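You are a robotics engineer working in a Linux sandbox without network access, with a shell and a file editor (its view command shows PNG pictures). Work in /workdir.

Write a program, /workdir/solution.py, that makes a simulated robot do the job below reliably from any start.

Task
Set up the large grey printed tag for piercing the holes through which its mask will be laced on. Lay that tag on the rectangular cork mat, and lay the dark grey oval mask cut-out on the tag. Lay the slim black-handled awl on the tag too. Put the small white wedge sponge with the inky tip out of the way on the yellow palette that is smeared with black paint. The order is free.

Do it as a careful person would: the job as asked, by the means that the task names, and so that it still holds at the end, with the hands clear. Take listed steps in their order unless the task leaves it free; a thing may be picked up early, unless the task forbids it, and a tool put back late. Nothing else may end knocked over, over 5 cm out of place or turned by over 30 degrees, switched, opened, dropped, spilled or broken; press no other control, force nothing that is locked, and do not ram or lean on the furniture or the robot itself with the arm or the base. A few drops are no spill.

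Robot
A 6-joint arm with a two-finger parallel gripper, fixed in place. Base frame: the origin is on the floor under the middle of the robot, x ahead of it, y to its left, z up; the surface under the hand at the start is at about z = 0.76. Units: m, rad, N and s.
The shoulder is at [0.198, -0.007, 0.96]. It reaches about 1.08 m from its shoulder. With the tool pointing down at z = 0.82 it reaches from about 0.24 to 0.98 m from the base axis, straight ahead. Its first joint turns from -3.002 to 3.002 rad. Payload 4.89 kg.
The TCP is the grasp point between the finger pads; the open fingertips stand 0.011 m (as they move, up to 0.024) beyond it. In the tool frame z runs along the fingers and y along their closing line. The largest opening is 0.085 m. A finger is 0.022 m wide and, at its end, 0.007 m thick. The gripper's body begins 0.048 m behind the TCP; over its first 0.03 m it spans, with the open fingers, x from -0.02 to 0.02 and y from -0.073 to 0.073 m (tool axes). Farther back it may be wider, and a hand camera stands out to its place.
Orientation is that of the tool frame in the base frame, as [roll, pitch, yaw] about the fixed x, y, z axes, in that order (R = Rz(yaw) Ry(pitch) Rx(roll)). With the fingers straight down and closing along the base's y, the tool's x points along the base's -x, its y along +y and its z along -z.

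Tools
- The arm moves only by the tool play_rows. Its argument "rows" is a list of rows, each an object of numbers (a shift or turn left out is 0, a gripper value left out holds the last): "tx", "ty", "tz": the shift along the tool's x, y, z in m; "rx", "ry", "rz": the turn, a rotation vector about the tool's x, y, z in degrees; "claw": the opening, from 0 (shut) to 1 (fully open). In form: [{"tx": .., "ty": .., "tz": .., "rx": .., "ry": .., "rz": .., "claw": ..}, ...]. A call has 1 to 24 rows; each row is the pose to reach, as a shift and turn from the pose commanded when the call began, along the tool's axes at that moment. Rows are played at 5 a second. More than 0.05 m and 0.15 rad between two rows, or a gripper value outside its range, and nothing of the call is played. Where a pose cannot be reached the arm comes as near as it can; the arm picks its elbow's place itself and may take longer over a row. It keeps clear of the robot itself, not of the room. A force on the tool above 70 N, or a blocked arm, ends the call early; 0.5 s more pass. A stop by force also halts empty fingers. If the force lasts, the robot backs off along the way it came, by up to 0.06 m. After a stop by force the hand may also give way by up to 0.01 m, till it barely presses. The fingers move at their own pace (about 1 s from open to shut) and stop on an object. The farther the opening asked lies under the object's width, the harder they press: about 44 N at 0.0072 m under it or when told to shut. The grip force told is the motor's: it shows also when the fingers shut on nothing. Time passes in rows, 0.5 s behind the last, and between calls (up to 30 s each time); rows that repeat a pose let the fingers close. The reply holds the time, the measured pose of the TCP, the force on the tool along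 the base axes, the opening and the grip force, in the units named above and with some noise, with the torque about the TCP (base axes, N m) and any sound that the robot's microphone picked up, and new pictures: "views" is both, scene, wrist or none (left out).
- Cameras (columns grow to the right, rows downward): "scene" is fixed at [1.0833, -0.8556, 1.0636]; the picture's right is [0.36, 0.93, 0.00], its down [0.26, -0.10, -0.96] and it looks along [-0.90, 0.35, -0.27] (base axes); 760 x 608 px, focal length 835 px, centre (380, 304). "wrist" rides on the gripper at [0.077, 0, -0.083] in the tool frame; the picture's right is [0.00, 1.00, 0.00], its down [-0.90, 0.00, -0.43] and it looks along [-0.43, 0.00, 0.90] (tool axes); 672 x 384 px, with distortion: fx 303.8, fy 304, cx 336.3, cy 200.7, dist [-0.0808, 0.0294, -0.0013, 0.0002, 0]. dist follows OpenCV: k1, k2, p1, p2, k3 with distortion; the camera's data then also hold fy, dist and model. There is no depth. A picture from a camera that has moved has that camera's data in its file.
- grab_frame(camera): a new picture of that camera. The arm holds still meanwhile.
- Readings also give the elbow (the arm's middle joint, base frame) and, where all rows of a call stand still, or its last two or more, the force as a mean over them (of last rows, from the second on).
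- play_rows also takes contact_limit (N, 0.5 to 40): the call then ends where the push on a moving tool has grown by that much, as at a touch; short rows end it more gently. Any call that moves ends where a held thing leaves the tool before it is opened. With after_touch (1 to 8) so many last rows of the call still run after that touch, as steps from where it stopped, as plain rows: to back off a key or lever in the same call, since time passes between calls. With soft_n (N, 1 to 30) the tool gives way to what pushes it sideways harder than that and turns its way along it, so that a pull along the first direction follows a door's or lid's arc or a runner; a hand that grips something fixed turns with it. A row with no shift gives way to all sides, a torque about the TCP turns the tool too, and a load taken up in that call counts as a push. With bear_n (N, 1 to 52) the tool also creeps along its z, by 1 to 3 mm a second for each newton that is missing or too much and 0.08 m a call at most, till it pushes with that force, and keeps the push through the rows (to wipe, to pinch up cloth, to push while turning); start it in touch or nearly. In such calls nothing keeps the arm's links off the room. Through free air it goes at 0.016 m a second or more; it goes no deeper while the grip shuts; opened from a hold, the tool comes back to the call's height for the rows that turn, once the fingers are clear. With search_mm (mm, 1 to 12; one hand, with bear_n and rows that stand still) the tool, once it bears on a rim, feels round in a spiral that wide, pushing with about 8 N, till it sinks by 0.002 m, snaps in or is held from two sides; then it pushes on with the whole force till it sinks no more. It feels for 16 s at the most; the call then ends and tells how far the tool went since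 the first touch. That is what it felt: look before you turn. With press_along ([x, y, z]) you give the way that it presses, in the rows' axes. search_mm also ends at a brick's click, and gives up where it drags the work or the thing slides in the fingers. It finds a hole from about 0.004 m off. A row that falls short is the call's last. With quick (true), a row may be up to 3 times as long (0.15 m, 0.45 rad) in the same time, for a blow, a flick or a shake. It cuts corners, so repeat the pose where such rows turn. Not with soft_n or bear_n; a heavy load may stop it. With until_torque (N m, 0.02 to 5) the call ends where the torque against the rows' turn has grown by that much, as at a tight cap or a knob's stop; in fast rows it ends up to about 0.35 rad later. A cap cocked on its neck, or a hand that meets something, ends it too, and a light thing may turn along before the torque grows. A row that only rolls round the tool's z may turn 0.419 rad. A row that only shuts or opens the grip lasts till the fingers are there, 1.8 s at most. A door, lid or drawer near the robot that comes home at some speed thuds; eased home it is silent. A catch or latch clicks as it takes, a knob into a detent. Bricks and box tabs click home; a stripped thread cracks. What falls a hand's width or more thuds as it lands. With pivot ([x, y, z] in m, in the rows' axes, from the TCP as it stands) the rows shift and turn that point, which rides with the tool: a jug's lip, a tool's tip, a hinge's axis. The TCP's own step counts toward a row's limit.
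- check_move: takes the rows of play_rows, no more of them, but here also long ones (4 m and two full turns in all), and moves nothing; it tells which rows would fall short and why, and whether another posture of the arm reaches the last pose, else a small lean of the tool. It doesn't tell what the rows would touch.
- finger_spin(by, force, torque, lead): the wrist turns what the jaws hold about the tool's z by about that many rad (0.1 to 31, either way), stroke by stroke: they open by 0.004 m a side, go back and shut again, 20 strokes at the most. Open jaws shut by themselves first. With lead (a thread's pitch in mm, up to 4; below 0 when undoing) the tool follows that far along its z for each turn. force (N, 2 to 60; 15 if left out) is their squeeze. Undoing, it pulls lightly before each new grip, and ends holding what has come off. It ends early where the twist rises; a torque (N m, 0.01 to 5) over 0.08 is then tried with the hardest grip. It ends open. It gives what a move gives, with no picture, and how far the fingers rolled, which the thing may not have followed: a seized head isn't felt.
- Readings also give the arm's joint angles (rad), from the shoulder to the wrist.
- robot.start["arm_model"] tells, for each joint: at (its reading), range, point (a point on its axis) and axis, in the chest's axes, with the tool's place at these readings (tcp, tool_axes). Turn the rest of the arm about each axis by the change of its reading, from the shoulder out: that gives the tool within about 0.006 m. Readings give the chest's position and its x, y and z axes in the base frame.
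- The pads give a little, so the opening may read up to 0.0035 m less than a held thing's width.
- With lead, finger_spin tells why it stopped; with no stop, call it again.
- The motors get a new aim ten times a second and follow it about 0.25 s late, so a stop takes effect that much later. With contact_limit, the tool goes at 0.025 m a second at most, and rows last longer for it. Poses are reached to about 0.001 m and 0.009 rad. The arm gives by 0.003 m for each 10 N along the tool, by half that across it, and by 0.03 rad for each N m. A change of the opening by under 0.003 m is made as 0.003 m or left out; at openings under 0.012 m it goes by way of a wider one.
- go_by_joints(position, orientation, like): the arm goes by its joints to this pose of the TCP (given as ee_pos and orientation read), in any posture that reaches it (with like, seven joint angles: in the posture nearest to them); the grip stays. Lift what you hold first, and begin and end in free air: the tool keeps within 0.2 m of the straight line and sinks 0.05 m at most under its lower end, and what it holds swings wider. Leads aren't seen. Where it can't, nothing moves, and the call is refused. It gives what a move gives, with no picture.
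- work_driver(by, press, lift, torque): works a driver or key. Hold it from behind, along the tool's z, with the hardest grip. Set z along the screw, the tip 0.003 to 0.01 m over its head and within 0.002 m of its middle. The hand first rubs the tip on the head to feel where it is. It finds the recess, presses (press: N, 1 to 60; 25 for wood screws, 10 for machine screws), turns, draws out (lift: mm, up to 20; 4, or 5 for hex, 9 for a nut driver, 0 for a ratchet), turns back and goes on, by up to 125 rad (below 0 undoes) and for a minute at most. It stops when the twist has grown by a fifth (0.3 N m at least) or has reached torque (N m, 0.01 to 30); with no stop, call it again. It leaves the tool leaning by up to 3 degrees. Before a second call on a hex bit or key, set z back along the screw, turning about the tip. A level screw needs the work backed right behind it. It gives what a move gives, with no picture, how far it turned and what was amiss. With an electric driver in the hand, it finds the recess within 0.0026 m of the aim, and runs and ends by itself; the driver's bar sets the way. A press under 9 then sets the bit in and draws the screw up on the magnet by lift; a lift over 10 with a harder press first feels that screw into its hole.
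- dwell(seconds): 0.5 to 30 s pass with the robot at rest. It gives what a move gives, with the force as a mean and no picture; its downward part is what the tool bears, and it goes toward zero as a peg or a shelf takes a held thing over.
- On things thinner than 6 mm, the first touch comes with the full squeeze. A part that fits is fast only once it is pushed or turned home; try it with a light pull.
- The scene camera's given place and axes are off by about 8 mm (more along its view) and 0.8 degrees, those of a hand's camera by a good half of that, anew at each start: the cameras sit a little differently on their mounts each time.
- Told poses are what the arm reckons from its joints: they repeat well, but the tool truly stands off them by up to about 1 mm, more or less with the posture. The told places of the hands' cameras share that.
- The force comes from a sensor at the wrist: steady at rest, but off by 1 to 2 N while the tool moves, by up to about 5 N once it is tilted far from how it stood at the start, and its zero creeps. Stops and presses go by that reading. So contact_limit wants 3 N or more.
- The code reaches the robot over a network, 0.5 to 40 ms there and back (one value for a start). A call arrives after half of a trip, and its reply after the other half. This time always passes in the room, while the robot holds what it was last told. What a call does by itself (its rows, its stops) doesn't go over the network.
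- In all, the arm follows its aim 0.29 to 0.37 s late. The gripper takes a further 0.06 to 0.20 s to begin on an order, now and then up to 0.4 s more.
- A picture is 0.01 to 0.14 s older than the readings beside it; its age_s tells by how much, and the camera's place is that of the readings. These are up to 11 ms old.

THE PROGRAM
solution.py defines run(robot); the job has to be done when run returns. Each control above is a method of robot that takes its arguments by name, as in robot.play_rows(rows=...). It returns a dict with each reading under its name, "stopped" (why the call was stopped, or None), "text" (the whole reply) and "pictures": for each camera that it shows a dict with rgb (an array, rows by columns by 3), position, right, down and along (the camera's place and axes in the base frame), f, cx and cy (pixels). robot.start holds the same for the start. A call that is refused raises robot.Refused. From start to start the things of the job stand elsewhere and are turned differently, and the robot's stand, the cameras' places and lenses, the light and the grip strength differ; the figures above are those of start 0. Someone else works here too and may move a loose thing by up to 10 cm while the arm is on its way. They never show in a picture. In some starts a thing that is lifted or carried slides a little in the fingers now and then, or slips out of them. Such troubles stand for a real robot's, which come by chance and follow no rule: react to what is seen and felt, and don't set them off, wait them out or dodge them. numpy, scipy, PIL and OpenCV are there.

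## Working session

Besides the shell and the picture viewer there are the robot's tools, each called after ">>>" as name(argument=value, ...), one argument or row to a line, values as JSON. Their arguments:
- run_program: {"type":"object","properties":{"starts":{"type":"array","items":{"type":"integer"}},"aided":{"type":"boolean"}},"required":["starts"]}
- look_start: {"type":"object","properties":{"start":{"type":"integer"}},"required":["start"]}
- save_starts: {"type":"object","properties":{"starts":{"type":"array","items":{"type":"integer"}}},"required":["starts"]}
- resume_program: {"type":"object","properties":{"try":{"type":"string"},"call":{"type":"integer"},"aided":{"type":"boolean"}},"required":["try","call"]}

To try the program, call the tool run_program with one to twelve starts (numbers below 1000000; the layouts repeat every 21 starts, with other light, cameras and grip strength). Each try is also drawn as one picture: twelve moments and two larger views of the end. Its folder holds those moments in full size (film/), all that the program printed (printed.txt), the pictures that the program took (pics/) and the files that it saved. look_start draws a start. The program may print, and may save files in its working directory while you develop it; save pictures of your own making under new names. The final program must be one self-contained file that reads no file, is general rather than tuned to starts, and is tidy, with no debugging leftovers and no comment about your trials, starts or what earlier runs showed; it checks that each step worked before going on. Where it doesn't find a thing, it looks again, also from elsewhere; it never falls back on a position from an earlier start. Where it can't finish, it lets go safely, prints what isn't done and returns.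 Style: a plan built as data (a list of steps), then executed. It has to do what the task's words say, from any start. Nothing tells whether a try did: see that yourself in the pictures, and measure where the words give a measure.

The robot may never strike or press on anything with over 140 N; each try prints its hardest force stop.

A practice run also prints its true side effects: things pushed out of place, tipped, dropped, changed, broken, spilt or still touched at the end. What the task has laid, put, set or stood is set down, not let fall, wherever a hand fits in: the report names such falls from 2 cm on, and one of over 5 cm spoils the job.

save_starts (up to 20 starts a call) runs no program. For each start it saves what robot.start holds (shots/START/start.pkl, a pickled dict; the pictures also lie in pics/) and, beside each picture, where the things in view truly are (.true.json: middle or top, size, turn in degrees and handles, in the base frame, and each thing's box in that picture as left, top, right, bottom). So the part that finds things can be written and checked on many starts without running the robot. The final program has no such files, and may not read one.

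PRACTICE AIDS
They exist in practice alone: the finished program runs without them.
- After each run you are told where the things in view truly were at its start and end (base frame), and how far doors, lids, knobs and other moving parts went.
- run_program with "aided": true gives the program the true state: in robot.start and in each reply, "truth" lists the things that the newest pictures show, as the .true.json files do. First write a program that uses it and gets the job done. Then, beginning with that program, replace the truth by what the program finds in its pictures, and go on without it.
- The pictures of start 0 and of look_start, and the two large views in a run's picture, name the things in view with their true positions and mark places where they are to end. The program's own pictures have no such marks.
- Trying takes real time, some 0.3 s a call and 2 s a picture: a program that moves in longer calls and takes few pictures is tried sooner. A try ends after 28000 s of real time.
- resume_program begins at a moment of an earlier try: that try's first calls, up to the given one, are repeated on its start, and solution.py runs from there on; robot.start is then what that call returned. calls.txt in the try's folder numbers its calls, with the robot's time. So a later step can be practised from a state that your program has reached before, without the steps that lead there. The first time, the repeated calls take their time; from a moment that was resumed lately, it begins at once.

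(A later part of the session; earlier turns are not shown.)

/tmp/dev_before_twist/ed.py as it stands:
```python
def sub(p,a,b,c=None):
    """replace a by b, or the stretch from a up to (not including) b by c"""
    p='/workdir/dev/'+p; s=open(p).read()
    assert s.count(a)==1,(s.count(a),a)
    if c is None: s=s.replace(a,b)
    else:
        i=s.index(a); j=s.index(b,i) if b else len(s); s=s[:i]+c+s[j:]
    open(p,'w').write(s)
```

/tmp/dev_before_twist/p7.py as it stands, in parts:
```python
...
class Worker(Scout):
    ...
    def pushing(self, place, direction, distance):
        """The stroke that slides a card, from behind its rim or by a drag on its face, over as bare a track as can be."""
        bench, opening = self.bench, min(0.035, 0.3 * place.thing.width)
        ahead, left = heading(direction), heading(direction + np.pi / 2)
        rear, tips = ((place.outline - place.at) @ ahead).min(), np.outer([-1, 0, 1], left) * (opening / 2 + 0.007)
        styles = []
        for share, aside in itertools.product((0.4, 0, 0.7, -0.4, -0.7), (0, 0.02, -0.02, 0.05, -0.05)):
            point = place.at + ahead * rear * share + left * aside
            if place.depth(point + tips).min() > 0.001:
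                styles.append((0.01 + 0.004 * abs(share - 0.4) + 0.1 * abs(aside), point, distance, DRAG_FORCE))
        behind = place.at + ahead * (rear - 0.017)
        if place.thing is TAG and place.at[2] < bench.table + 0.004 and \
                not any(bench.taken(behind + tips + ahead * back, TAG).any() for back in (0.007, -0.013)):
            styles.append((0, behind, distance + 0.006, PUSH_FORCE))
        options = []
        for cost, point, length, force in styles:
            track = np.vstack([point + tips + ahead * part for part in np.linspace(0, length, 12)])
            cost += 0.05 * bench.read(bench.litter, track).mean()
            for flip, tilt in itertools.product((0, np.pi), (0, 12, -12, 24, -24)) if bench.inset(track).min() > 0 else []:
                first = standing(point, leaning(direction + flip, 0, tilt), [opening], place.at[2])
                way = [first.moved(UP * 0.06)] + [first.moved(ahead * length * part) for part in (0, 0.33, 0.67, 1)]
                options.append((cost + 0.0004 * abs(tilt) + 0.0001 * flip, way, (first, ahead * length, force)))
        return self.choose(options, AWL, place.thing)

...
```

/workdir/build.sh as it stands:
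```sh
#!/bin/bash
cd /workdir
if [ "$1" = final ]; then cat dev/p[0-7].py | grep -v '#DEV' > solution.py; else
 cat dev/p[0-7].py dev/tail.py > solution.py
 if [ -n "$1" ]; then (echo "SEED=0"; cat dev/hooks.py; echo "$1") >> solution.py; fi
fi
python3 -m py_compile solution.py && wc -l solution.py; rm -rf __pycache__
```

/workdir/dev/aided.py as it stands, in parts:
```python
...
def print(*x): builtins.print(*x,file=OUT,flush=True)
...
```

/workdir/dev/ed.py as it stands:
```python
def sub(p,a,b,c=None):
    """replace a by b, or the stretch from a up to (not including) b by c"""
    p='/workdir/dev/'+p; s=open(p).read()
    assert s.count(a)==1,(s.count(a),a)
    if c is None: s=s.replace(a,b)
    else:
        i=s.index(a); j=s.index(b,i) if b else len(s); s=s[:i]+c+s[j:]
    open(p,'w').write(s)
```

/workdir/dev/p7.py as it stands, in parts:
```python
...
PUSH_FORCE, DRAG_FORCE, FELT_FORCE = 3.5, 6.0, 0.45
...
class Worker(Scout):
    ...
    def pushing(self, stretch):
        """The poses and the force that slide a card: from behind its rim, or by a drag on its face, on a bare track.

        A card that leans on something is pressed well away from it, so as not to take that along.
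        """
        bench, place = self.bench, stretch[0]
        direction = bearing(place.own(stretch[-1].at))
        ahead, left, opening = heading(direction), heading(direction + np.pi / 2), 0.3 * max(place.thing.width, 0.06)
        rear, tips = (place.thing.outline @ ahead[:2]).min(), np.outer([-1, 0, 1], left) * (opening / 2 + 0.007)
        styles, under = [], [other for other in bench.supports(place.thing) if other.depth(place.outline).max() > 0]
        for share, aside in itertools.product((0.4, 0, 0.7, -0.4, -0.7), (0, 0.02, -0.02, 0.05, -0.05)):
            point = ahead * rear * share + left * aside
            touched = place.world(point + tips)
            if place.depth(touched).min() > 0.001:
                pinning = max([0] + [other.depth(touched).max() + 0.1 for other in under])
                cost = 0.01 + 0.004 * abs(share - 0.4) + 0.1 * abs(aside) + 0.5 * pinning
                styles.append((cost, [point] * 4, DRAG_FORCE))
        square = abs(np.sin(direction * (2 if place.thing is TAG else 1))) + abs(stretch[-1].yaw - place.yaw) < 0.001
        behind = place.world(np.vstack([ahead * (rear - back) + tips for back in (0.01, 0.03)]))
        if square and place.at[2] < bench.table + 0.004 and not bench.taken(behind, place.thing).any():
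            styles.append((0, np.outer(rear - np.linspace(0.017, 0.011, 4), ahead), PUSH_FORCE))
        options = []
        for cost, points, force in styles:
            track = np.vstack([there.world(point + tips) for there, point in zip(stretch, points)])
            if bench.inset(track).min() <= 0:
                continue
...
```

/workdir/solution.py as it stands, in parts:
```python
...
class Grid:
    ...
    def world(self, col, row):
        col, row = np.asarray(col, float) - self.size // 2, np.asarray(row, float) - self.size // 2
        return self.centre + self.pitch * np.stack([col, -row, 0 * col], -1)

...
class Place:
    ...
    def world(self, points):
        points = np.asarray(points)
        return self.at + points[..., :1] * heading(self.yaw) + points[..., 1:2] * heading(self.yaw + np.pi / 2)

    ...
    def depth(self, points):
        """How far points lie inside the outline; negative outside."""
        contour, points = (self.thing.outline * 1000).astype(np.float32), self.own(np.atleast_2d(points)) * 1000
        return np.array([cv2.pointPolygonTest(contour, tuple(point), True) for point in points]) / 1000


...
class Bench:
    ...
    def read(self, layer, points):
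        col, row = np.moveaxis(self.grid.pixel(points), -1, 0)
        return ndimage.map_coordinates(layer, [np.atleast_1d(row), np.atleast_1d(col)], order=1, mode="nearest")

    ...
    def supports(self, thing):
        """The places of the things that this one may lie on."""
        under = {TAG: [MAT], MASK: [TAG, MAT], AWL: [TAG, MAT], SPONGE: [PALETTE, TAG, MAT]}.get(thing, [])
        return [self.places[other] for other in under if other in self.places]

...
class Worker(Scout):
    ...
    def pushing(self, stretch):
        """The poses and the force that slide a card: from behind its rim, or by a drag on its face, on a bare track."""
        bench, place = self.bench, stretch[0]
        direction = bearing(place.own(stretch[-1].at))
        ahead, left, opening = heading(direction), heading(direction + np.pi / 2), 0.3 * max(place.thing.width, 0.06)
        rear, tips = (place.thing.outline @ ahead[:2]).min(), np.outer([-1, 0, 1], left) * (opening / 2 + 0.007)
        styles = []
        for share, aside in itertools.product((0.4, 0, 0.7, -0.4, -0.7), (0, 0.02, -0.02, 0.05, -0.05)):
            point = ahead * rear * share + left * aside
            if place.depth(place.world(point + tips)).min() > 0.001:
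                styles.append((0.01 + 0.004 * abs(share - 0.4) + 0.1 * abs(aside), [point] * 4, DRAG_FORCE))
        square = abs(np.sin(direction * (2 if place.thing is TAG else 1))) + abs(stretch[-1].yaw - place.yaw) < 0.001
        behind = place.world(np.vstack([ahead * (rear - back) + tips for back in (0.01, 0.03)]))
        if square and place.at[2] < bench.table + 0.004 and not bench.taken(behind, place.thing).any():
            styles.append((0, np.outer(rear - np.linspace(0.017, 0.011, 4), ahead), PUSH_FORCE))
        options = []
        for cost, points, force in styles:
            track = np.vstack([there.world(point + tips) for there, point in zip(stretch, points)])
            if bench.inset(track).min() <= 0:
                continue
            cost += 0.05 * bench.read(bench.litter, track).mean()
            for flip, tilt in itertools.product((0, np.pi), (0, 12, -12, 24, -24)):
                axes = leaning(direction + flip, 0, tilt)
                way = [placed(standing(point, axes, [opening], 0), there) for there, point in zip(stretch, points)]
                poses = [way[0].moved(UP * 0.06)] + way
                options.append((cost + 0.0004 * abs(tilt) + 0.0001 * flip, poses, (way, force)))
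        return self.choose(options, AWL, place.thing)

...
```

>>> run_program(
  starts=[272,273,274,275],
  aided=true,
)

```text
start 272: the program ran to its end; ended at 862 s after 278 calls; force stops 1, the hardest at 70 N; side effects: none; picture: runs/067_start272/film.png
truly, at the start (base frame, m): printed tag middle [0.42, -0.446, 0.761], turned -137.0 degrees; cork piercing mat top [0.665, -0.544, 0.768], turned -135.0 degrees; mask cut-out middle [0.424, -0.594, 0.804], turned -135.0 degrees; awl middle [0.221, -0.393, 0.767], turned -68.0 degrees; wedge sponge middle [0.23, -0.517, 0.767]; paint palette middle [0.3, -0.69, 0.765], turned -135.0 degrees; coffee mug middle [0.222, -0.641, 0.81], turned -127.0 degrees; short eyelash yarn middle [0.327, -0.558, 0.761]; rubber roller middle [0.073, -0.608, 0.777], turned to -0.0 degrees (shut 0.0, open 360.0); ink roller middle [0.041, -0.576, 0.77], turned -135.0 degrees; cord offcut middle [0.339, -0.63, 0.761]; thread spool middle [0.424, -0.594, 0.782], turned -135.0 degrees; long eyelash yarn middle [0.338, -0.662, 0.761]; plastic spatula middle [0.238, -0.695, 0.764], turned -135.0 degrees; computer mouse middle [0.106, -0.69, 0.773], turned -135.0 degrees; plastic card middle [0.292, -0.717, 0.767], turned -135.0 degrees
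truly, at the end (base frame, m): printed tag middle [0.667, -0.553, 0.769], turned -48.0 degrees; cork piercing mat top [0.666, -0.544, 0.768], turned -135.0 degrees; mask cut-out middle [0.68, -0.563, 0.77], turned -36.0 degrees; awl middle [0.655, -0.525, 0.776], turned 42.0 degrees; wedge sponge middle [0.301, -0.68, 0.775]; paint palette middle [0.3, -0.69, 0.765], turned -135.0 degrees; cork piercing mat middle [0.666, -0.544, 0.764], turned -135.0 degrees; punch lever middle [0.549, -0.663, 0.826], turned to -0.0 degrees (shut 0.0, open 24.0); lid middle [0.648, -0.384, 0.818], turned 15.0 degrees; medium jar middle [0.648, -0.384, 0.79], turned 15.0 degrees; lever punch middle [0.543, -0.656, 0.782], turned -135.0 degrees; brick stencil middle [0.598, -0.374, 0.76], its own corners [[0.597, -0.299, 0.76], [0.546, -0.32, 0.76], [0.598, -0.448, 0.76], [0.649, -0.427, 0.76]], 100% lying open; shallow paint pot middle [0.645, -0.335, 0.768], turned -135.0 degrees; thread spool middle [0.421, -0.591, 0.782], turned -135.0 degrees; small glue bottle middle [0.639, -0.297, 0.768], turned -66.0 degrees; leaf stencil middle [0.52, -0.295, 0.761], its own corners [[0.53, -0.162, 0.761], [0.413, -0.214, 0.761], [0.509, -0.429, 0.76], [0.626, -0.376, 0.761]], 100% lying open
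truly, parts that move: rubber roller turns from 0 (shut) to 360 (open) degrees: -0 at the start, -0 to -0 on the way, -0 at the end; punch lever turns from 0 (shut) to 24 (open) degrees: -0 at the start, -0 to -0 on the way, -0 at the end; binder clip handle turns from 0 (shut) to 32 (open) degrees: -0 at the start, -0 to -0 on the way, -0 at the end; punch pin slides from 0 (shut) to 6 (open) mm: -0 at the start, -0 to -0 on the way, -0 at the end
Setback while trying to lay the tag on the mat: stopped in row 1: the held thing left the tool; the commanded pose is now the measured one
Setback while trying to lay the mask on the tag: test: the held thing left the tool
Setback while trying to lay the mask on the tag: stopped in row 9: the force on the tool passed its limit at 70 N (the readings are from after the stop); the commanded pose is now the measured one

start 273: the program ran to its end; ended at 855 s after 266 calls; force stops 0; side effects: none; picture: runs/067_start273/film.png
truly, at the start (base frame, m): printed tag middle [0.42, -0.517, 0.761], turned -137.0 degrees; cork piercing mat top [0.665, -0.615, 0.768], turned -135.0 degrees; mask cut-out middle [0.424, -0.665, 0.804], turned -135.0 degrees; awl middle [0.159, -0.488, 0.767], turned 4.0 degrees; wedge sponge middle [0.23, -0.588, 0.767]; paint palette middle [0.3, -0.761, 0.765], turned -135.0 degrees; ink roller middle [0.041, -0.647, 0.77], turned -135.0 degrees; rubber roller middle [0.073, -0.679, 0.777], turned to -0.0 degrees (shut 0.0, open 360.0); coffee mug middle [0.223, -0.712, 0.81], turned -127.0 degrees; short eyelash yarn middle [0.327, -0.628, 0.761]; computer mouse middle [0.106, -0.76, 0.773], turned -135.0 degrees; plastic spatula middle [0.238, -0.765, 0.764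], turned -135.0 degrees; cord offcut middle [0.339, -0.701, 0.761]; plastic cup middle [0.183, -0.821, 0.797], turned -135.0 degrees; long eyelash yarn middle [0.338, -0.733, 0.761]; thread spool middle [0.424, -0.665, 0.782], turned -135.0 degrees
truly, at the end (base frame, m): printed tag middle [0.652, -0.614, 0.769], turned -48.0 degrees; cork piercing mat top [0.665, -0.615, 0.768], turned -135.0 degrees; mask cut-out middle [0.655, -0.63, 0.77], turned 130.0 degrees; awl middle [0.64, -0.587, 0.776], turned 42.0 degrees; wedge sponge middle [0.304, -0.752, 0.775]; paint palette middle [0.3, -0.761, 0.765], turned -135.0 degrees; lid middle [0.648, -0.454, 0.818], turned 15.0 degrees; cork piercing mat middle [0.665, -0.615, 0.764], turned -135.0 degrees; medium jar middle [0.648, -0.454, 0.79], turned 15.0 degrees; brick stencil middle [0.598, -0.444, 0.76], its own corners [[0.597, -0.37, 0.76], [0.546, -0.391, 0.76], [0.598, -0.519, 0.76], [0.649, -0.498, 0.76]], 100% lying open; punch lever middle [0.55, -0.733, 0.826], turned to -0.0 degrees (shut 0.0, open 24.0); shallow paint pot middle [0.645, -0.405, 0.768], turned -135.0 degrees; small glue bottle middle [0.639, -0.368, 0.768], turned -66.0 degrees; punch pin middle [0.514, -0.698, 0.787], slid to -0.0 (shut 0.0, open 0.006); lever punch middle [0.543, -0.727, 0.782], turned -135.0 degrees; blank tag middle [0.859, -0.364, 0.761], turned -135.0 degrees
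truly, parts that move: rubber roller turns from 0 (shut) to 360 (open) degrees: -0 at the start, -0 to -0 on the way, -0 at the end; punch lever turns from 0 (shut) to 24 (open) degrees: -0 at the start, -0 to -0 on the way, -0 at the end; punch pin slides from 0 (shut) to 6 (open) mm: -0 at the start, -0 to -0 on the way, -0 at the end; binder clip handle turns from 0 (shut) to 32 (open) degrees: -0 at the start, -0 to -0 on the way, -0 at the end
Setback while trying to lay the tag on the mat: test: the held thing left the tool
Setback while trying to lay the mask on the tag: test: the held thing left the tool
Setback while trying to lay the mask on the tag: stopped in row 4: the force on the tool changed by as much as was asked; the commanded pose now lies on the row's line, as far along as the tool got

start 274: the program ran to its end; ended at 3800 s after 961 calls; force stops 0; side effects: none; picture: runs/067_start274/film.png
truly, at the start (base frame, m): printed tag middle [0.42, -0.517, 0.761], turned -137.0 degrees; cork piercing mat top [0.665, -0.615, 0.768], turned -135.0 degrees; mask cut-out middle [0.424, -0.665, 0.804], turned -135.0 degrees; awl middle [0.177, -0.501, 0.767], turned -168.0 degrees; wedge sponge middle [0.23, -0.588, 0.767]; paint palette middle [0.3, -0.761, 0.765], turned -135.0 degrees; painted sheet middle [0.537, -0.284, 0.76], its own corners [[0.517, -0.165, 0.76], [0.418, -0.264, 0.76], [0.558, -0.404, 0.761], [0.657, -0.305, 0.76]], 100% lying open; leaf stencil middle [0.52, -0.366, 0.761], its own corners [[0.53, -0.233, 0.761], [0.413, -0.285, 0.761], [0.509, -0.499, 0.76], [0.626, -0.447, 0.761]], 100% lying open; gel plate middle [0.735, -0.212, 0.766], turned -135.0 degrees; elastic offcut middle [0.607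, -0.367, 0.761]; small glue bottle middle [0.639, -0.368, 0.768], turned -66.0 degrees; shallow paint pot middle [0.645, -0.405, 0.768], turned -135.0 degrees; lid middle [0.648, -0.454, 0.818], turned 15.0 degrees; rubber stamp middle [0.778, -0.071, 0.799], turned -45.0 degrees; glue stick cap middle [0.849, -0.141, 0.84], turned -135.0 degrees; brick stencil middle [0.598, -0.444, 0.76], its own corners [[0.597, -0.37, 0.76], [0.546, -0.391, 0.76], [0.598, -0.519, 0.76], [0.649, -0.498, 0.76]], 100% lying open
truly, at the end (base frame, m): printed tag middle [0.656, -0.621, 0.769], turned -54.0 degrees; cork piercing mat top [0.665, -0.616, 0.768], turned -135.0 degrees; mask cut-out middle [0.669, -0.635, 0.77], turned -45.0 degrees; awl middle [0.632, -0.607, 0.776], turned -144.0 degrees; wedge sponge middle [0.302, -0.751, 0.775]; paint palette middle [0.3, -0.761, 0.765], turned -135.0 degrees; punch lever middle [0.55, -0.733, 0.826], turned to -0.0 degrees (shut 0.0, open 24.0); cork piercing mat middle [0.665, -0.616, 0.764], turned -135.0 degrees; punch pin middle [0.514, -0.698, 0.787], slid to -0.0 (shut 0.0, open 0.006); lever punch middle [0.543, -0.727, 0.782], turned -135.0 degrees; lid middle [0.648, -0.454, 0.818], turned 15.0 degrees; thread spool middle [0.421, -0.662, 0.782], turned -135.0 degrees; medium jar middle [0.648, -0.454, 0.79], turned 15.0 degrees; brick stencil middle [0.598, -0.444, 0.76], its own corners [[0.597, -0.37, 0.76], [0.546, -0.391, 0.76], [0.598, -0.519, 0.76], [0.649, -0.498, 0.76]], 100% lying open; shallow paint pot middle [0.645, -0.405, 0.768], turned -135.0 degrees; black lacing cord middle [0.456, -0.873, 0.761]
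truly, parts that move: rubber roller turns from 0 (shut) to 360 (open) degrees: -0 at the start, -0 to -0 on the way, -0 at the end; punch pin slides from 0 (shut) to 6 (open) mm: -0 at the start, -0 to -0 on the way, -0 at the end; punch lever turns from 0 (shut) to 24 (open) degrees: -0 at the start, -0 to -0 on the way, -0 at the end; binder clip handle turns from 0 (shut) to 32 (open) degrees: -0 at the start, -0 to -0 on the way, -0 at the end
Setback while trying to lay the tag on the mat: test: the held thing left the tool
Setback while trying to lay the mask on the tag: test: the held thing left the tool
Setback while trying to lay the mask on the tag: the fingers cannot get under the mask
Setback while trying to lay the mask on the tag: the fingers cannot get under the mask
Setback while trying to lay the mask on the tag: the fingers cannot get under the mask
Setback while trying to lay the mask on the tag: the fingers cannot get under the mask
Setback while trying to lay the mask on the tag: stopped in row 12: the force on the tool changed by as much as was asked; the commanded pose now lies on the row's line, as far along as the tool got

start 275: the program ran to its end; ended at 616 s after 185 calls; force stops 0; side effects: none; picture: runs/067_start275/film.png
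truly, at the start (base frame, m): printed tag middle [0.49, -0.517, 0.761], turned -137.0 degrees; cork piercing mat top [0.735, -0.615, 0.768], turned -135.0 degrees; mask cut-out middle [0.495, -0.665, 0.804], turned -135.0 degrees; awl middle [0.27, -0.519, 0.767], turned 65.0 degrees; wedge sponge middle [0.301, -0.588, 0.767]; paint palette middle [0.371, -0.761, 0.765], turned -135.0 degrees; ink roller middle [0.112, -0.647, 0.77], turned -135.0 degrees; rubber roller middle [0.144, -0.679, 0.777], turned to -0.0 degrees (shut 0.0, open 360.0); coffee mug middle [0.293, -0.712, 0.81], turned -127.0 degrees; short eyelash yarn middle [0.398, -0.628, 0.761]; computer mouse middle [0.176, -0.76, 0.773], turned -135.0 degrees; cord offcut middle [0.41, -0.701, 0.761]; plastic spatula middle [0.309, -0.765, 0.764], turned -135.0 degrees; long eyelash yarn middle [0.408, -0.733, 0.761]; plastic cup middle [0.253, -0.821, 0.797], turned -135.0 degrees; thread spool middle [0.495, -0.665, 0.782], turned -135.0 degrees
truly, at the end (base frame, m): printed tag middle [0.726, -0.621, 0.769], turned -41.0 degrees; cork piercing mat top [0.744, -0.62, 0.768], turned -132.0 degrees; mask cut-out middle [0.686, -0.622, 0.77], turned 165.0 degrees; awl middle [0.735, -0.641, 0.776], turned -131.0 degrees; wedge sponge middle [0.373, -0.752, 0.775]; paint palette middle [0.371, -0.761, 0.765], turned -135.0 degrees; coffee mug middle [0.293, -0.712, 0.81], turned -127.0 degrees; plastic spatula middle [0.309, -0.765, 0.764], turned -135.0 degrees; plastic cup middle [0.253, -0.821, 0.797], turned -135.0 degrees; plastic card middle [0.363, -0.788, 0.767], turned -135.0 degrees; rinse jar middle [0.315, -0.859, 0.813], turned -135.0 degrees; long eyelash yarn middle [0.408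, -0.733, 0.761]; cord offcut middle [0.41, -0.701, 0.761]; short eyelash yarn middle [0.398, -0.628, 0.761]; computer mouse middle [0.176, -0.76, 0.773], turned -135.0 degrees; thread spool middle [0.493, -0.663, 0.782], turned -135.0 degrees
truly, parts that move: rubber roller turns from 0 (shut) to 360 (open) degrees: -0 at the start, -0 to -0 on the way, -0 at the end; binder clip handle turns from 0 (shut) to 32 (open) degrees: -0 at the start, -0 to -0 on the way, -0 at the end; punch lever turns from 0 (shut) to 24 (open) degrees: -0 at the start, -0 to -0 on the way, -0 at the end; punch pin slides from 0 (shut) to 6 (open) mm: -0 at the start, -0 to -0 on the way, -0 at the end
Setback while trying to lay the tag on the mat: test: the held thing left the tool
Setback while trying to lay the mask on the tag: test: the held thing left the tool
```

```bash
cd /workdir; cp final_057.py.bak solution.py; echo "### 272"; grep -B14 -A6 "70 N" runs/067_start272/out.txt | cut -c1-120 | head -34; echo "### 274"; sed -n '/== lay the mask/,/== lay the awl/p' runs/067_start274/out.txt | grep "moved\|slide\|TROUBLE\|shove"  | cut -c1-110 | uniq -c | head -60
```

```text
### 272
   push F 0.3 z 0.7847
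   push F 5.5 z 0.7848
   push F 4.2 z 0.7847
     [moved call 136] mask cut-out [ 0.57  -0.511  0.761] -> [ 0.49  -0.557  0.761] -65.0 0
  pic 40
  spot mask 0.94 [ 0.4883 -0.5567  0.7595] 25 err 2mm
slide cost 3.8 effort 3.8 extra 0.00 to [ 0.305 -0.254] twist -60 stretches 3 F 6.0
  pic 41
  spot awl 0.92 [ 0.2169 -0.3835  0.7595] -68 err 10mm
  pic 42
confirm mask 0.97
   push F 1.0 z 0.7849
   push F 5.7 z 0.7846
   push F 4.9 z 0.7848
  STOP call 145 stopped in row 9: the force on the tool passed its limit at 70 N (the readings are from after the stop);
TROUBLE stopped in row 9: the force on the tool passed its limit at 70 N (the readings are from after the stop); the com
     [moved call 149] mask cut-out [ 0.49  -0.557  0.761] -> [ 0.441 -0.478  0.761] -78.0 0
  pic 43
  spot mat 0.70 [ 0.665  -0.5443  0.7595] 45 err 1mm
  spot tag 0.79 [ 0.6658 -0.5523  0.7675] 43 err 0mm
  spot tag 0.79 [ 0.6658 -0.5523  0.7675] 43 err 0mm
  pic 44
### 274
      1 TROUBLE test: the held thing left the tool
      1      [moved call 118] mask cut-out [ 0.424 -0.665  0.804] -> [ 0.556 -0.606  0.765] -93.0 10
      1      [moved call 118] thread spool [ 0.424 -0.665  0.782] -> [ 0.421 -0.662  0.782] -135.0 0
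      3 slide cost 4.3 effort 3.2 extra 1.00 to [ 0.322 -0.314] twist -20 stretches 4 F 6.0
      3 slide cost 4.6 effort 3.2 extra 1.00 to [ 0.346 -0.3  ] twist -20 stretches 4 F 6.0
      1 slide cost 4.3 effort 3.2 extra 1.00 to [ 0.322 -0.314] twist -20 stretches 4 F 6.0
      3 slide cost 4.5 effort 3.2 extra 1.00 to [ 0.346 -0.3  ] twist -20 stretches 4 F 6.0
      2 slide cost 4.6 effort 3.2 extra 1.00 to [ 0.346 -0.3  ] twist -20 stretches 4 F 6.0
      1 TROUBLE the fingers cannot get under the mask
      1 slide cost 4.5 effort 3.2 extra 1.00 to [ 0.346 -0.3  ] twist -20 stretches 4 F 6.0
      1 slide cost 4.6 effort 3.2 extra 1.00 to [ 0.346 -0.3  ] twist -20 stretches 4 F 6.0
      7 slide cost 4.5 effort 3.2 extra 1.00 to [ 0.346 -0.3  ] twist -20 stretches 4 F 6.0
      1 slide cost 4.6 effort 3.2 extra 1.00 to [ 0.346 -0.3  ] twist -20 stretches 4 F 6.0
      2 slide cost 4.5 effort 3.2 extra 1.00 to [ 0.346 -0.3  ] twist -20 stretches 4 F 6.0
      1 TROUBLE the fingers cannot get under the mask
      1 slide cost 4.6 effort 3.2 extra 1.00 to [ 0.346 -0.3  ] twist -20 stretches 4 F 6.0
      5 slide cost 4.5 effort 3.2 extra 1.00 to [ 0.346 -0.3  ] twist -20 stretches 4 F 6.0
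      1 slide cost 4.6 effort 3.2 extra 1.00 to [ 0.346 -0.3  ] twist -20 stretches 4 F 6.0
      3 slide cost 4.5 effort 3.2 extra 1.00 to [ 0.346 -0.3  ] twist -20 stretches 4 F 6.0
      2 slide cost 4.3 effort 3.2 extra 1.00 to [ 0.322 -0.314] twist -20 stretches 4 F 6.0
      1 TROUBLE the fingers cannot get under the mask
      1      [moved call 670] mask cut-out [ 0.556 -0.606  0.765] -> [ 0.554 -0.602  0.765] -93.0 7
      1 slide cost 4.3 effort 3.2 extra 1.00 to [ 0.322 -0.314] twist -20 stretches 4 F 6.0
      1 slide cost 4.5 effort 3.2 extra 1.00 to [ 0.346 -0.3  ] twist -20 stretches 4 F 6.0
      3 slide cost 4.3 effort 3.2 extra 1.00 to [ 0.322 -0.314] twist -20 stretches 4 F 6.0
      1 slide cost 4.5 effort 3.2 extra 1.00 to [ 0.346 -0.3  ] twist -20 stretches 4 F 6.0
      2 slide cost 4.2 effort 3.2 extra 1.00 to [ 0.322 -0.314] twist -20 stretches 4 F 6.0
      1      [moved call 792] mask cut-out [ 0.554 -0.602  0.765] -> [ 0.553 -0.602  0.761] -92.0 0
      1 slide cost 4.0 effort 3.6 extra 0.00 to [ 0.274 -0.344] twist -40 stretches 3 F 6.0
      1      [moved call 807] mask cut-out [ 0.553 -0.602  0.761] -> [ 0.47  -0.527  0.761] -105.0 0
      1 slide cost 2.8 effort 2.7 extra 0.00 to [ 0.274 -0.344] twist -20 stretches 3 F 6.0
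      1      [moved call 822] mask cut-out [ 0.47  -0.527  0.761] -> [ 0.409 -0.47   0.761] -110.0 0
      1 slide cost 2.1 effort 1.9 extra 0.00 to [ 0.346 -0.3  ] twist 0 stretches 2 F 6.0
      1      [moved call 835] mask cut-out [ 0.409 -0.47   0.761] -> [ 0.381 -0.394  0.761] -112.0 0
      1 slide cost 1.6 effort 1.5 extra 0.00 to [ 0.346 -0.3  ] twist 0 stretches 1 F 6.0
      1 TROUBLE the fingers cannot get under the mask
      1      [moved call 850] mask cut-out [ 0.381 -0.394  0.761] -> [ 0.349 -0.309  0.761] -114.0 0
      1 slide cost 0.1 effort 0.1 extra 0.00 to [ 0.339 -0.304] twist 0 stretches 1 F 3.5
      1 slide cost 0.1 effort 0.1 extra 0.00 to [ 0.336 -0.304] twist 0 stretches 1 F 3.5
      1      [moved call 876] mask cut-out [ 0.349 -0.309  0.761] -> [ 0.34  -0.305  0.761] -111.0 0
      1 TROUBLE stopped in row 12: the force on the tool changed by as much as was asked; the commanded pose now lies 
      1      [moved call 884] mask cut-out [ 0.34  -0.305  0.761] -> [ 0.338 -0.311  0.761] -102.0 0
      1 slide cost 1.6 effort 1.6 extra 0.00 to [ 0.286 -0.336] twist -20 stretches 1 F 6.0
      1      [moved call 899] mask cut-out [ 0.338 -0.311  0.761] -> [ 0.293 -0.336  0.761] -120.0 0
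      1      [moved call 908] mask cut-out [ 0.293 -0.336  0.761] -> [ 0.669 -0.633  0.811] -50.0 42
      1      [moved call 915] mask cut-out [ 0.669 -0.633  0.811] -> [ 0.669 -0.635  0.77 ] -45.0 0
```

```bash
cd /workdir; python3 - <<'E'
exec(open('/workdir/dev/ed.py').read())
sub('p7.py','''        styles, under = [], [other for other in bench.supports(place.thing) if other.depth(place.outline).max() > 0]
''','''        square = abs(np.sin(direction''','''        styles = []
        for share, aside in itertools.product((0.4, 0, 0.7, -0.4, -0.7), (0, 0.02, -0.02, 0.05, -0.05)):
            point = ahead * rear * share + left * aside
            if place.depth(place.world(point + tips)).min() > 0.001:
                styles.append((0.01 + 0.004 * abs(share - 0.4) + 0.1 * abs(aside), [point] * 4, DRAG_FORCE))
''')
sub('p7.py','''on a bare track.

        A card that leans on something is pressed well away from it, so as not to take that along.
        """
''','''on a bare track."""
''')
E
./build.sh final; awk 'length>120{print FILENAME": "FNR}' solution.py; grep -n "dev(\|DEV\|EXCL\|TEST\|truth\|open(\|pickle\|self.why" solution.py; python3 -m pyflakes solution.py 2>&1 | head; python3 - <<'E'
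import ast,re
s=open('/workdir/solution.py').read(); t=ast.parse(s)
names=[n.name for n in ast.walk(t) if isinstance(n,(ast.FunctionDef,ast.ClassDef))]+[x.id for n in t.body if isinstance(n,ast.Assign) for g in n.targets for x in ast.walk(g) if isinstance(x,ast.Name)]
print('used once:',[n for n in names if len(re.findall(r'\b'+n+r'\b',s))<2 and not n.startswith('__')])
E
cp solution.py final_068.py.bak
```

```text
1765 solution.py
python3.13: No module named pyflakes
used once: []
```

>>> run_program(
  starts=[300,301],
)

```text
start 300: the program ran to its end; ended at 425 s after 149 calls; force stops 0; side effects: none; picture: runs/068_start300/film.png
truly, at the start (base frame, m): printed tag middle [0.455, -0.482, 0.761], turned -137.0 degrees; cork piercing mat top [0.7, -0.58, 0.768], turned -135.0 degrees; mask cut-out middle [0.46, -0.629, 0.804], turned -135.0 degrees; awl middle [0.196, -0.468, 0.767], turned 33.0 degrees; wedge sponge middle [0.265, -0.553, 0.767]; paint palette middle [0.336, -0.725, 0.765], turned -135.0 degrees; coffee mug middle [0.258, -0.677, 0.81], turned -127.0 degrees; short eyelash yarn middle [0.362, -0.593, 0.761]; thread spool middle [0.46, -0.629, 0.782], turned -135.0 degrees; cord offcut middle [0.374, -0.666, 0.761]; long eyelash yarn middle [0.373, -0.697, 0.761]; plastic spatula middle [0.274, -0.73, 0.764], turned -135.0 degrees; plastic card middle [0.328, -0.752, 0.767], turned -135.0 degrees; computer mouse middle [0.141, -0.725, 0.773], turned -135.0 degrees; plastic cup middle [0.218, -0.786, 0.797], turned -135.0 degrees; punch pin middle [0.55, -0.662, 0.787], slid to -0.0 (shut 0.0, open 0.006)
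truly, at the end (base frame, m): printed tag middle [0.703, -0.583, 0.769], turned -44.0 degrees; cork piercing mat top [0.7, -0.58, 0.768], turned -135.0 degrees; mask cut-out middle [0.707, -0.597, 0.77], turned 136.0 degrees; awl middle [0.69, -0.554, 0.776], turned 46.0 degrees; wedge sponge middle [0.338, -0.716, 0.775]; paint palette middle [0.336, -0.725, 0.765], turned -135.0 degrees; punch lever middle [0.585, -0.698, 0.826], turned to -0.0 degrees (shut 0.0, open 24.0); cork piercing mat middle [0.7, -0.58, 0.764], turned -135.0 degrees; punch pin middle [0.55, -0.662, 0.787], slid to -0.0 (shut 0.0, open 0.006); lever punch middle [0.579, -0.691, 0.782], turned -135.0 degrees; lid middle [0.683, -0.419, 0.818], turned 15.0 degrees; thread spool middle [0.457, -0.627, 0.782], turned -135.0 degrees; medium jar middle [0.683, -0.419, 0.79], turned 15.0 degrees; brick stencil middle [0.633, -0.409, 0.76], its own corners [[0.633, -0.335, 0.76], [0.582, -0.355, 0.76], [0.633, -0.483, 0.76], [0.684, -0.463, 0.76]], 100% lying open; shallow paint pot middle [0.68, -0.37, 0.768], turned -135.0 degrees; black lacing cord middle [0.491, -0.838, 0.761]
truly, parts that move: punch pin slides from 0 (shut) to 6 (open) mm: -0 at the start, -0 to -0 on the way, -0 at the end; rubber roller turns from 0 (shut) to 360 (open) degrees: -0 at the start, -0 to -0 on the way, -0 at the end; binder clip handle turns from 0 (shut) to 32 (open) degrees: -0 at the start, -0 to -0 on the way, -0 at the end; punch lever turns from 0 (shut) to 24 (open) degrees: -0 at the start, -0 to -0 on the way, -0 at the end

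start 301: the program ran to its end; ended at 753 s after 237 calls; force stops 0; side effects: none; picture: runs/068_start301/film.png
truly, at the start (base frame, m): printed tag middle [0.42, -0.517, 0.761], turned -137.0 degrees; cork piercing mat top [0.665, -0.615, 0.768], turned -135.0 degrees; mask cut-out middle [0.424, -0.665, 0.804], turned -135.0 degrees; awl middle [0.189, -0.462, 0.767], turned -121.0 degrees; wedge sponge middle [0.23, -0.588, 0.767]; paint palette middle [0.3, -0.761, 0.765], turned -135.0 degrees; ink roller middle [0.041, -0.647, 0.77], turned -135.0 degrees; rubber roller middle [0.073, -0.679, 0.777], turned to -0.0 degrees (shut 0.0, open 360.0); computer mouse middle [0.106, -0.76, 0.773], turned -135.0 degrees; coffee mug middle [0.223, -0.712, 0.81], turned -127.0 degrees; plastic cup middle [0.183, -0.821, 0.797], turned -135.0 degrees; marker pen middle [-0.03, -0.903, 0.769], turned 35.0 degrees; plastic spatula middle [0.238, -0.765, 0.764], turned -135.0 degrees; brown paint bottle middle [-0.247, -0.53, 0.599], turned -45.0 degrees
truly, at the end (base frame, m): printed tag middle [0.666, -0.621, 0.769], turned -43.0 degrees; cork piercing mat top [0.665, -0.616, 0.768], turned -135.0 degrees; mask cut-out middle [0.672, -0.635, 0.77], turned 152.0 degrees; awl middle [0.649, -0.594, 0.776], turned 47.0 degrees; wedge sponge middle [0.302, -0.752, 0.775]; paint palette middle [0.3, -0.761, 0.765], turned -135.0 degrees; lid middle [0.648, -0.454, 0.818], turned 15.0 degrees; cork piercing mat middle [0.665, -0.616, 0.764], turned -135.0 degrees; medium jar middle [0.648, -0.454, 0.79], turned 15.0 degrees; punch lever middle [0.55, -0.733, 0.826], turned to -0.0 degrees (shut 0.0, open 24.0); brick stencil middle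 [0.598, -0.444, 0.76], its own corners [[0.597, -0.37, 0.76], [0.546, -0.391, 0.76], [0.598, -0.519, 0.76], [0.649, -0.498, 0.76]], 100% lying open; shallow paint pot middle [0.645, -0.405, 0.768], turned -135.0 degrees; punch pin middle [0.514, -0.698, 0.787], slid to -0.0 (shut 0.0, open 0.006); small glue bottle middle [0.639, -0.368, 0.768], turned -66.0 degrees; lever punch middle [0.543, -0.727, 0.782], turned -135.0 degrees; leaf stencil middle [0.52, -0.366, 0.761], its own corners [[0.53, -0.233, 0.761], [0.413, -0.285, 0.761], [0.509, -0.499, 0.76], [0.626, -0.447, 0.761]], 100% lying open
truly, parts that move: rubber roller turns from 0 (shut) to 360 (open) degrees: -0 at the start, -0 to -0 on the way, -0 at the end; binder clip handle turns from 0 (shut) to 32 (open) degrees: -0 at the start, -0 to -0 on the way, -0 at the end; punch lever turns from 0 (shut) to 24 (open) degrees: -0 at the start, -0 to -0 on the way, -0 at the end; punch pin slides from 0 (shut) to 6 (open) mm: -0 at the start, -0 to -0 on the way, -0 at the end
Setback while trying to lay the tag on the mat: stopped in row 7: the force on the tool changed by as much as was asked; the commanded pose now lies on the row's line, as far along as the tool got
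Setback while trying to lay the tag on the mat: stopped in row 17: the held thing left the tool; the commanded pose is now the measured one
```

```bash
cd /workdir; cmp solution.py final_068.py.bak && echo same
```

```text
same
```

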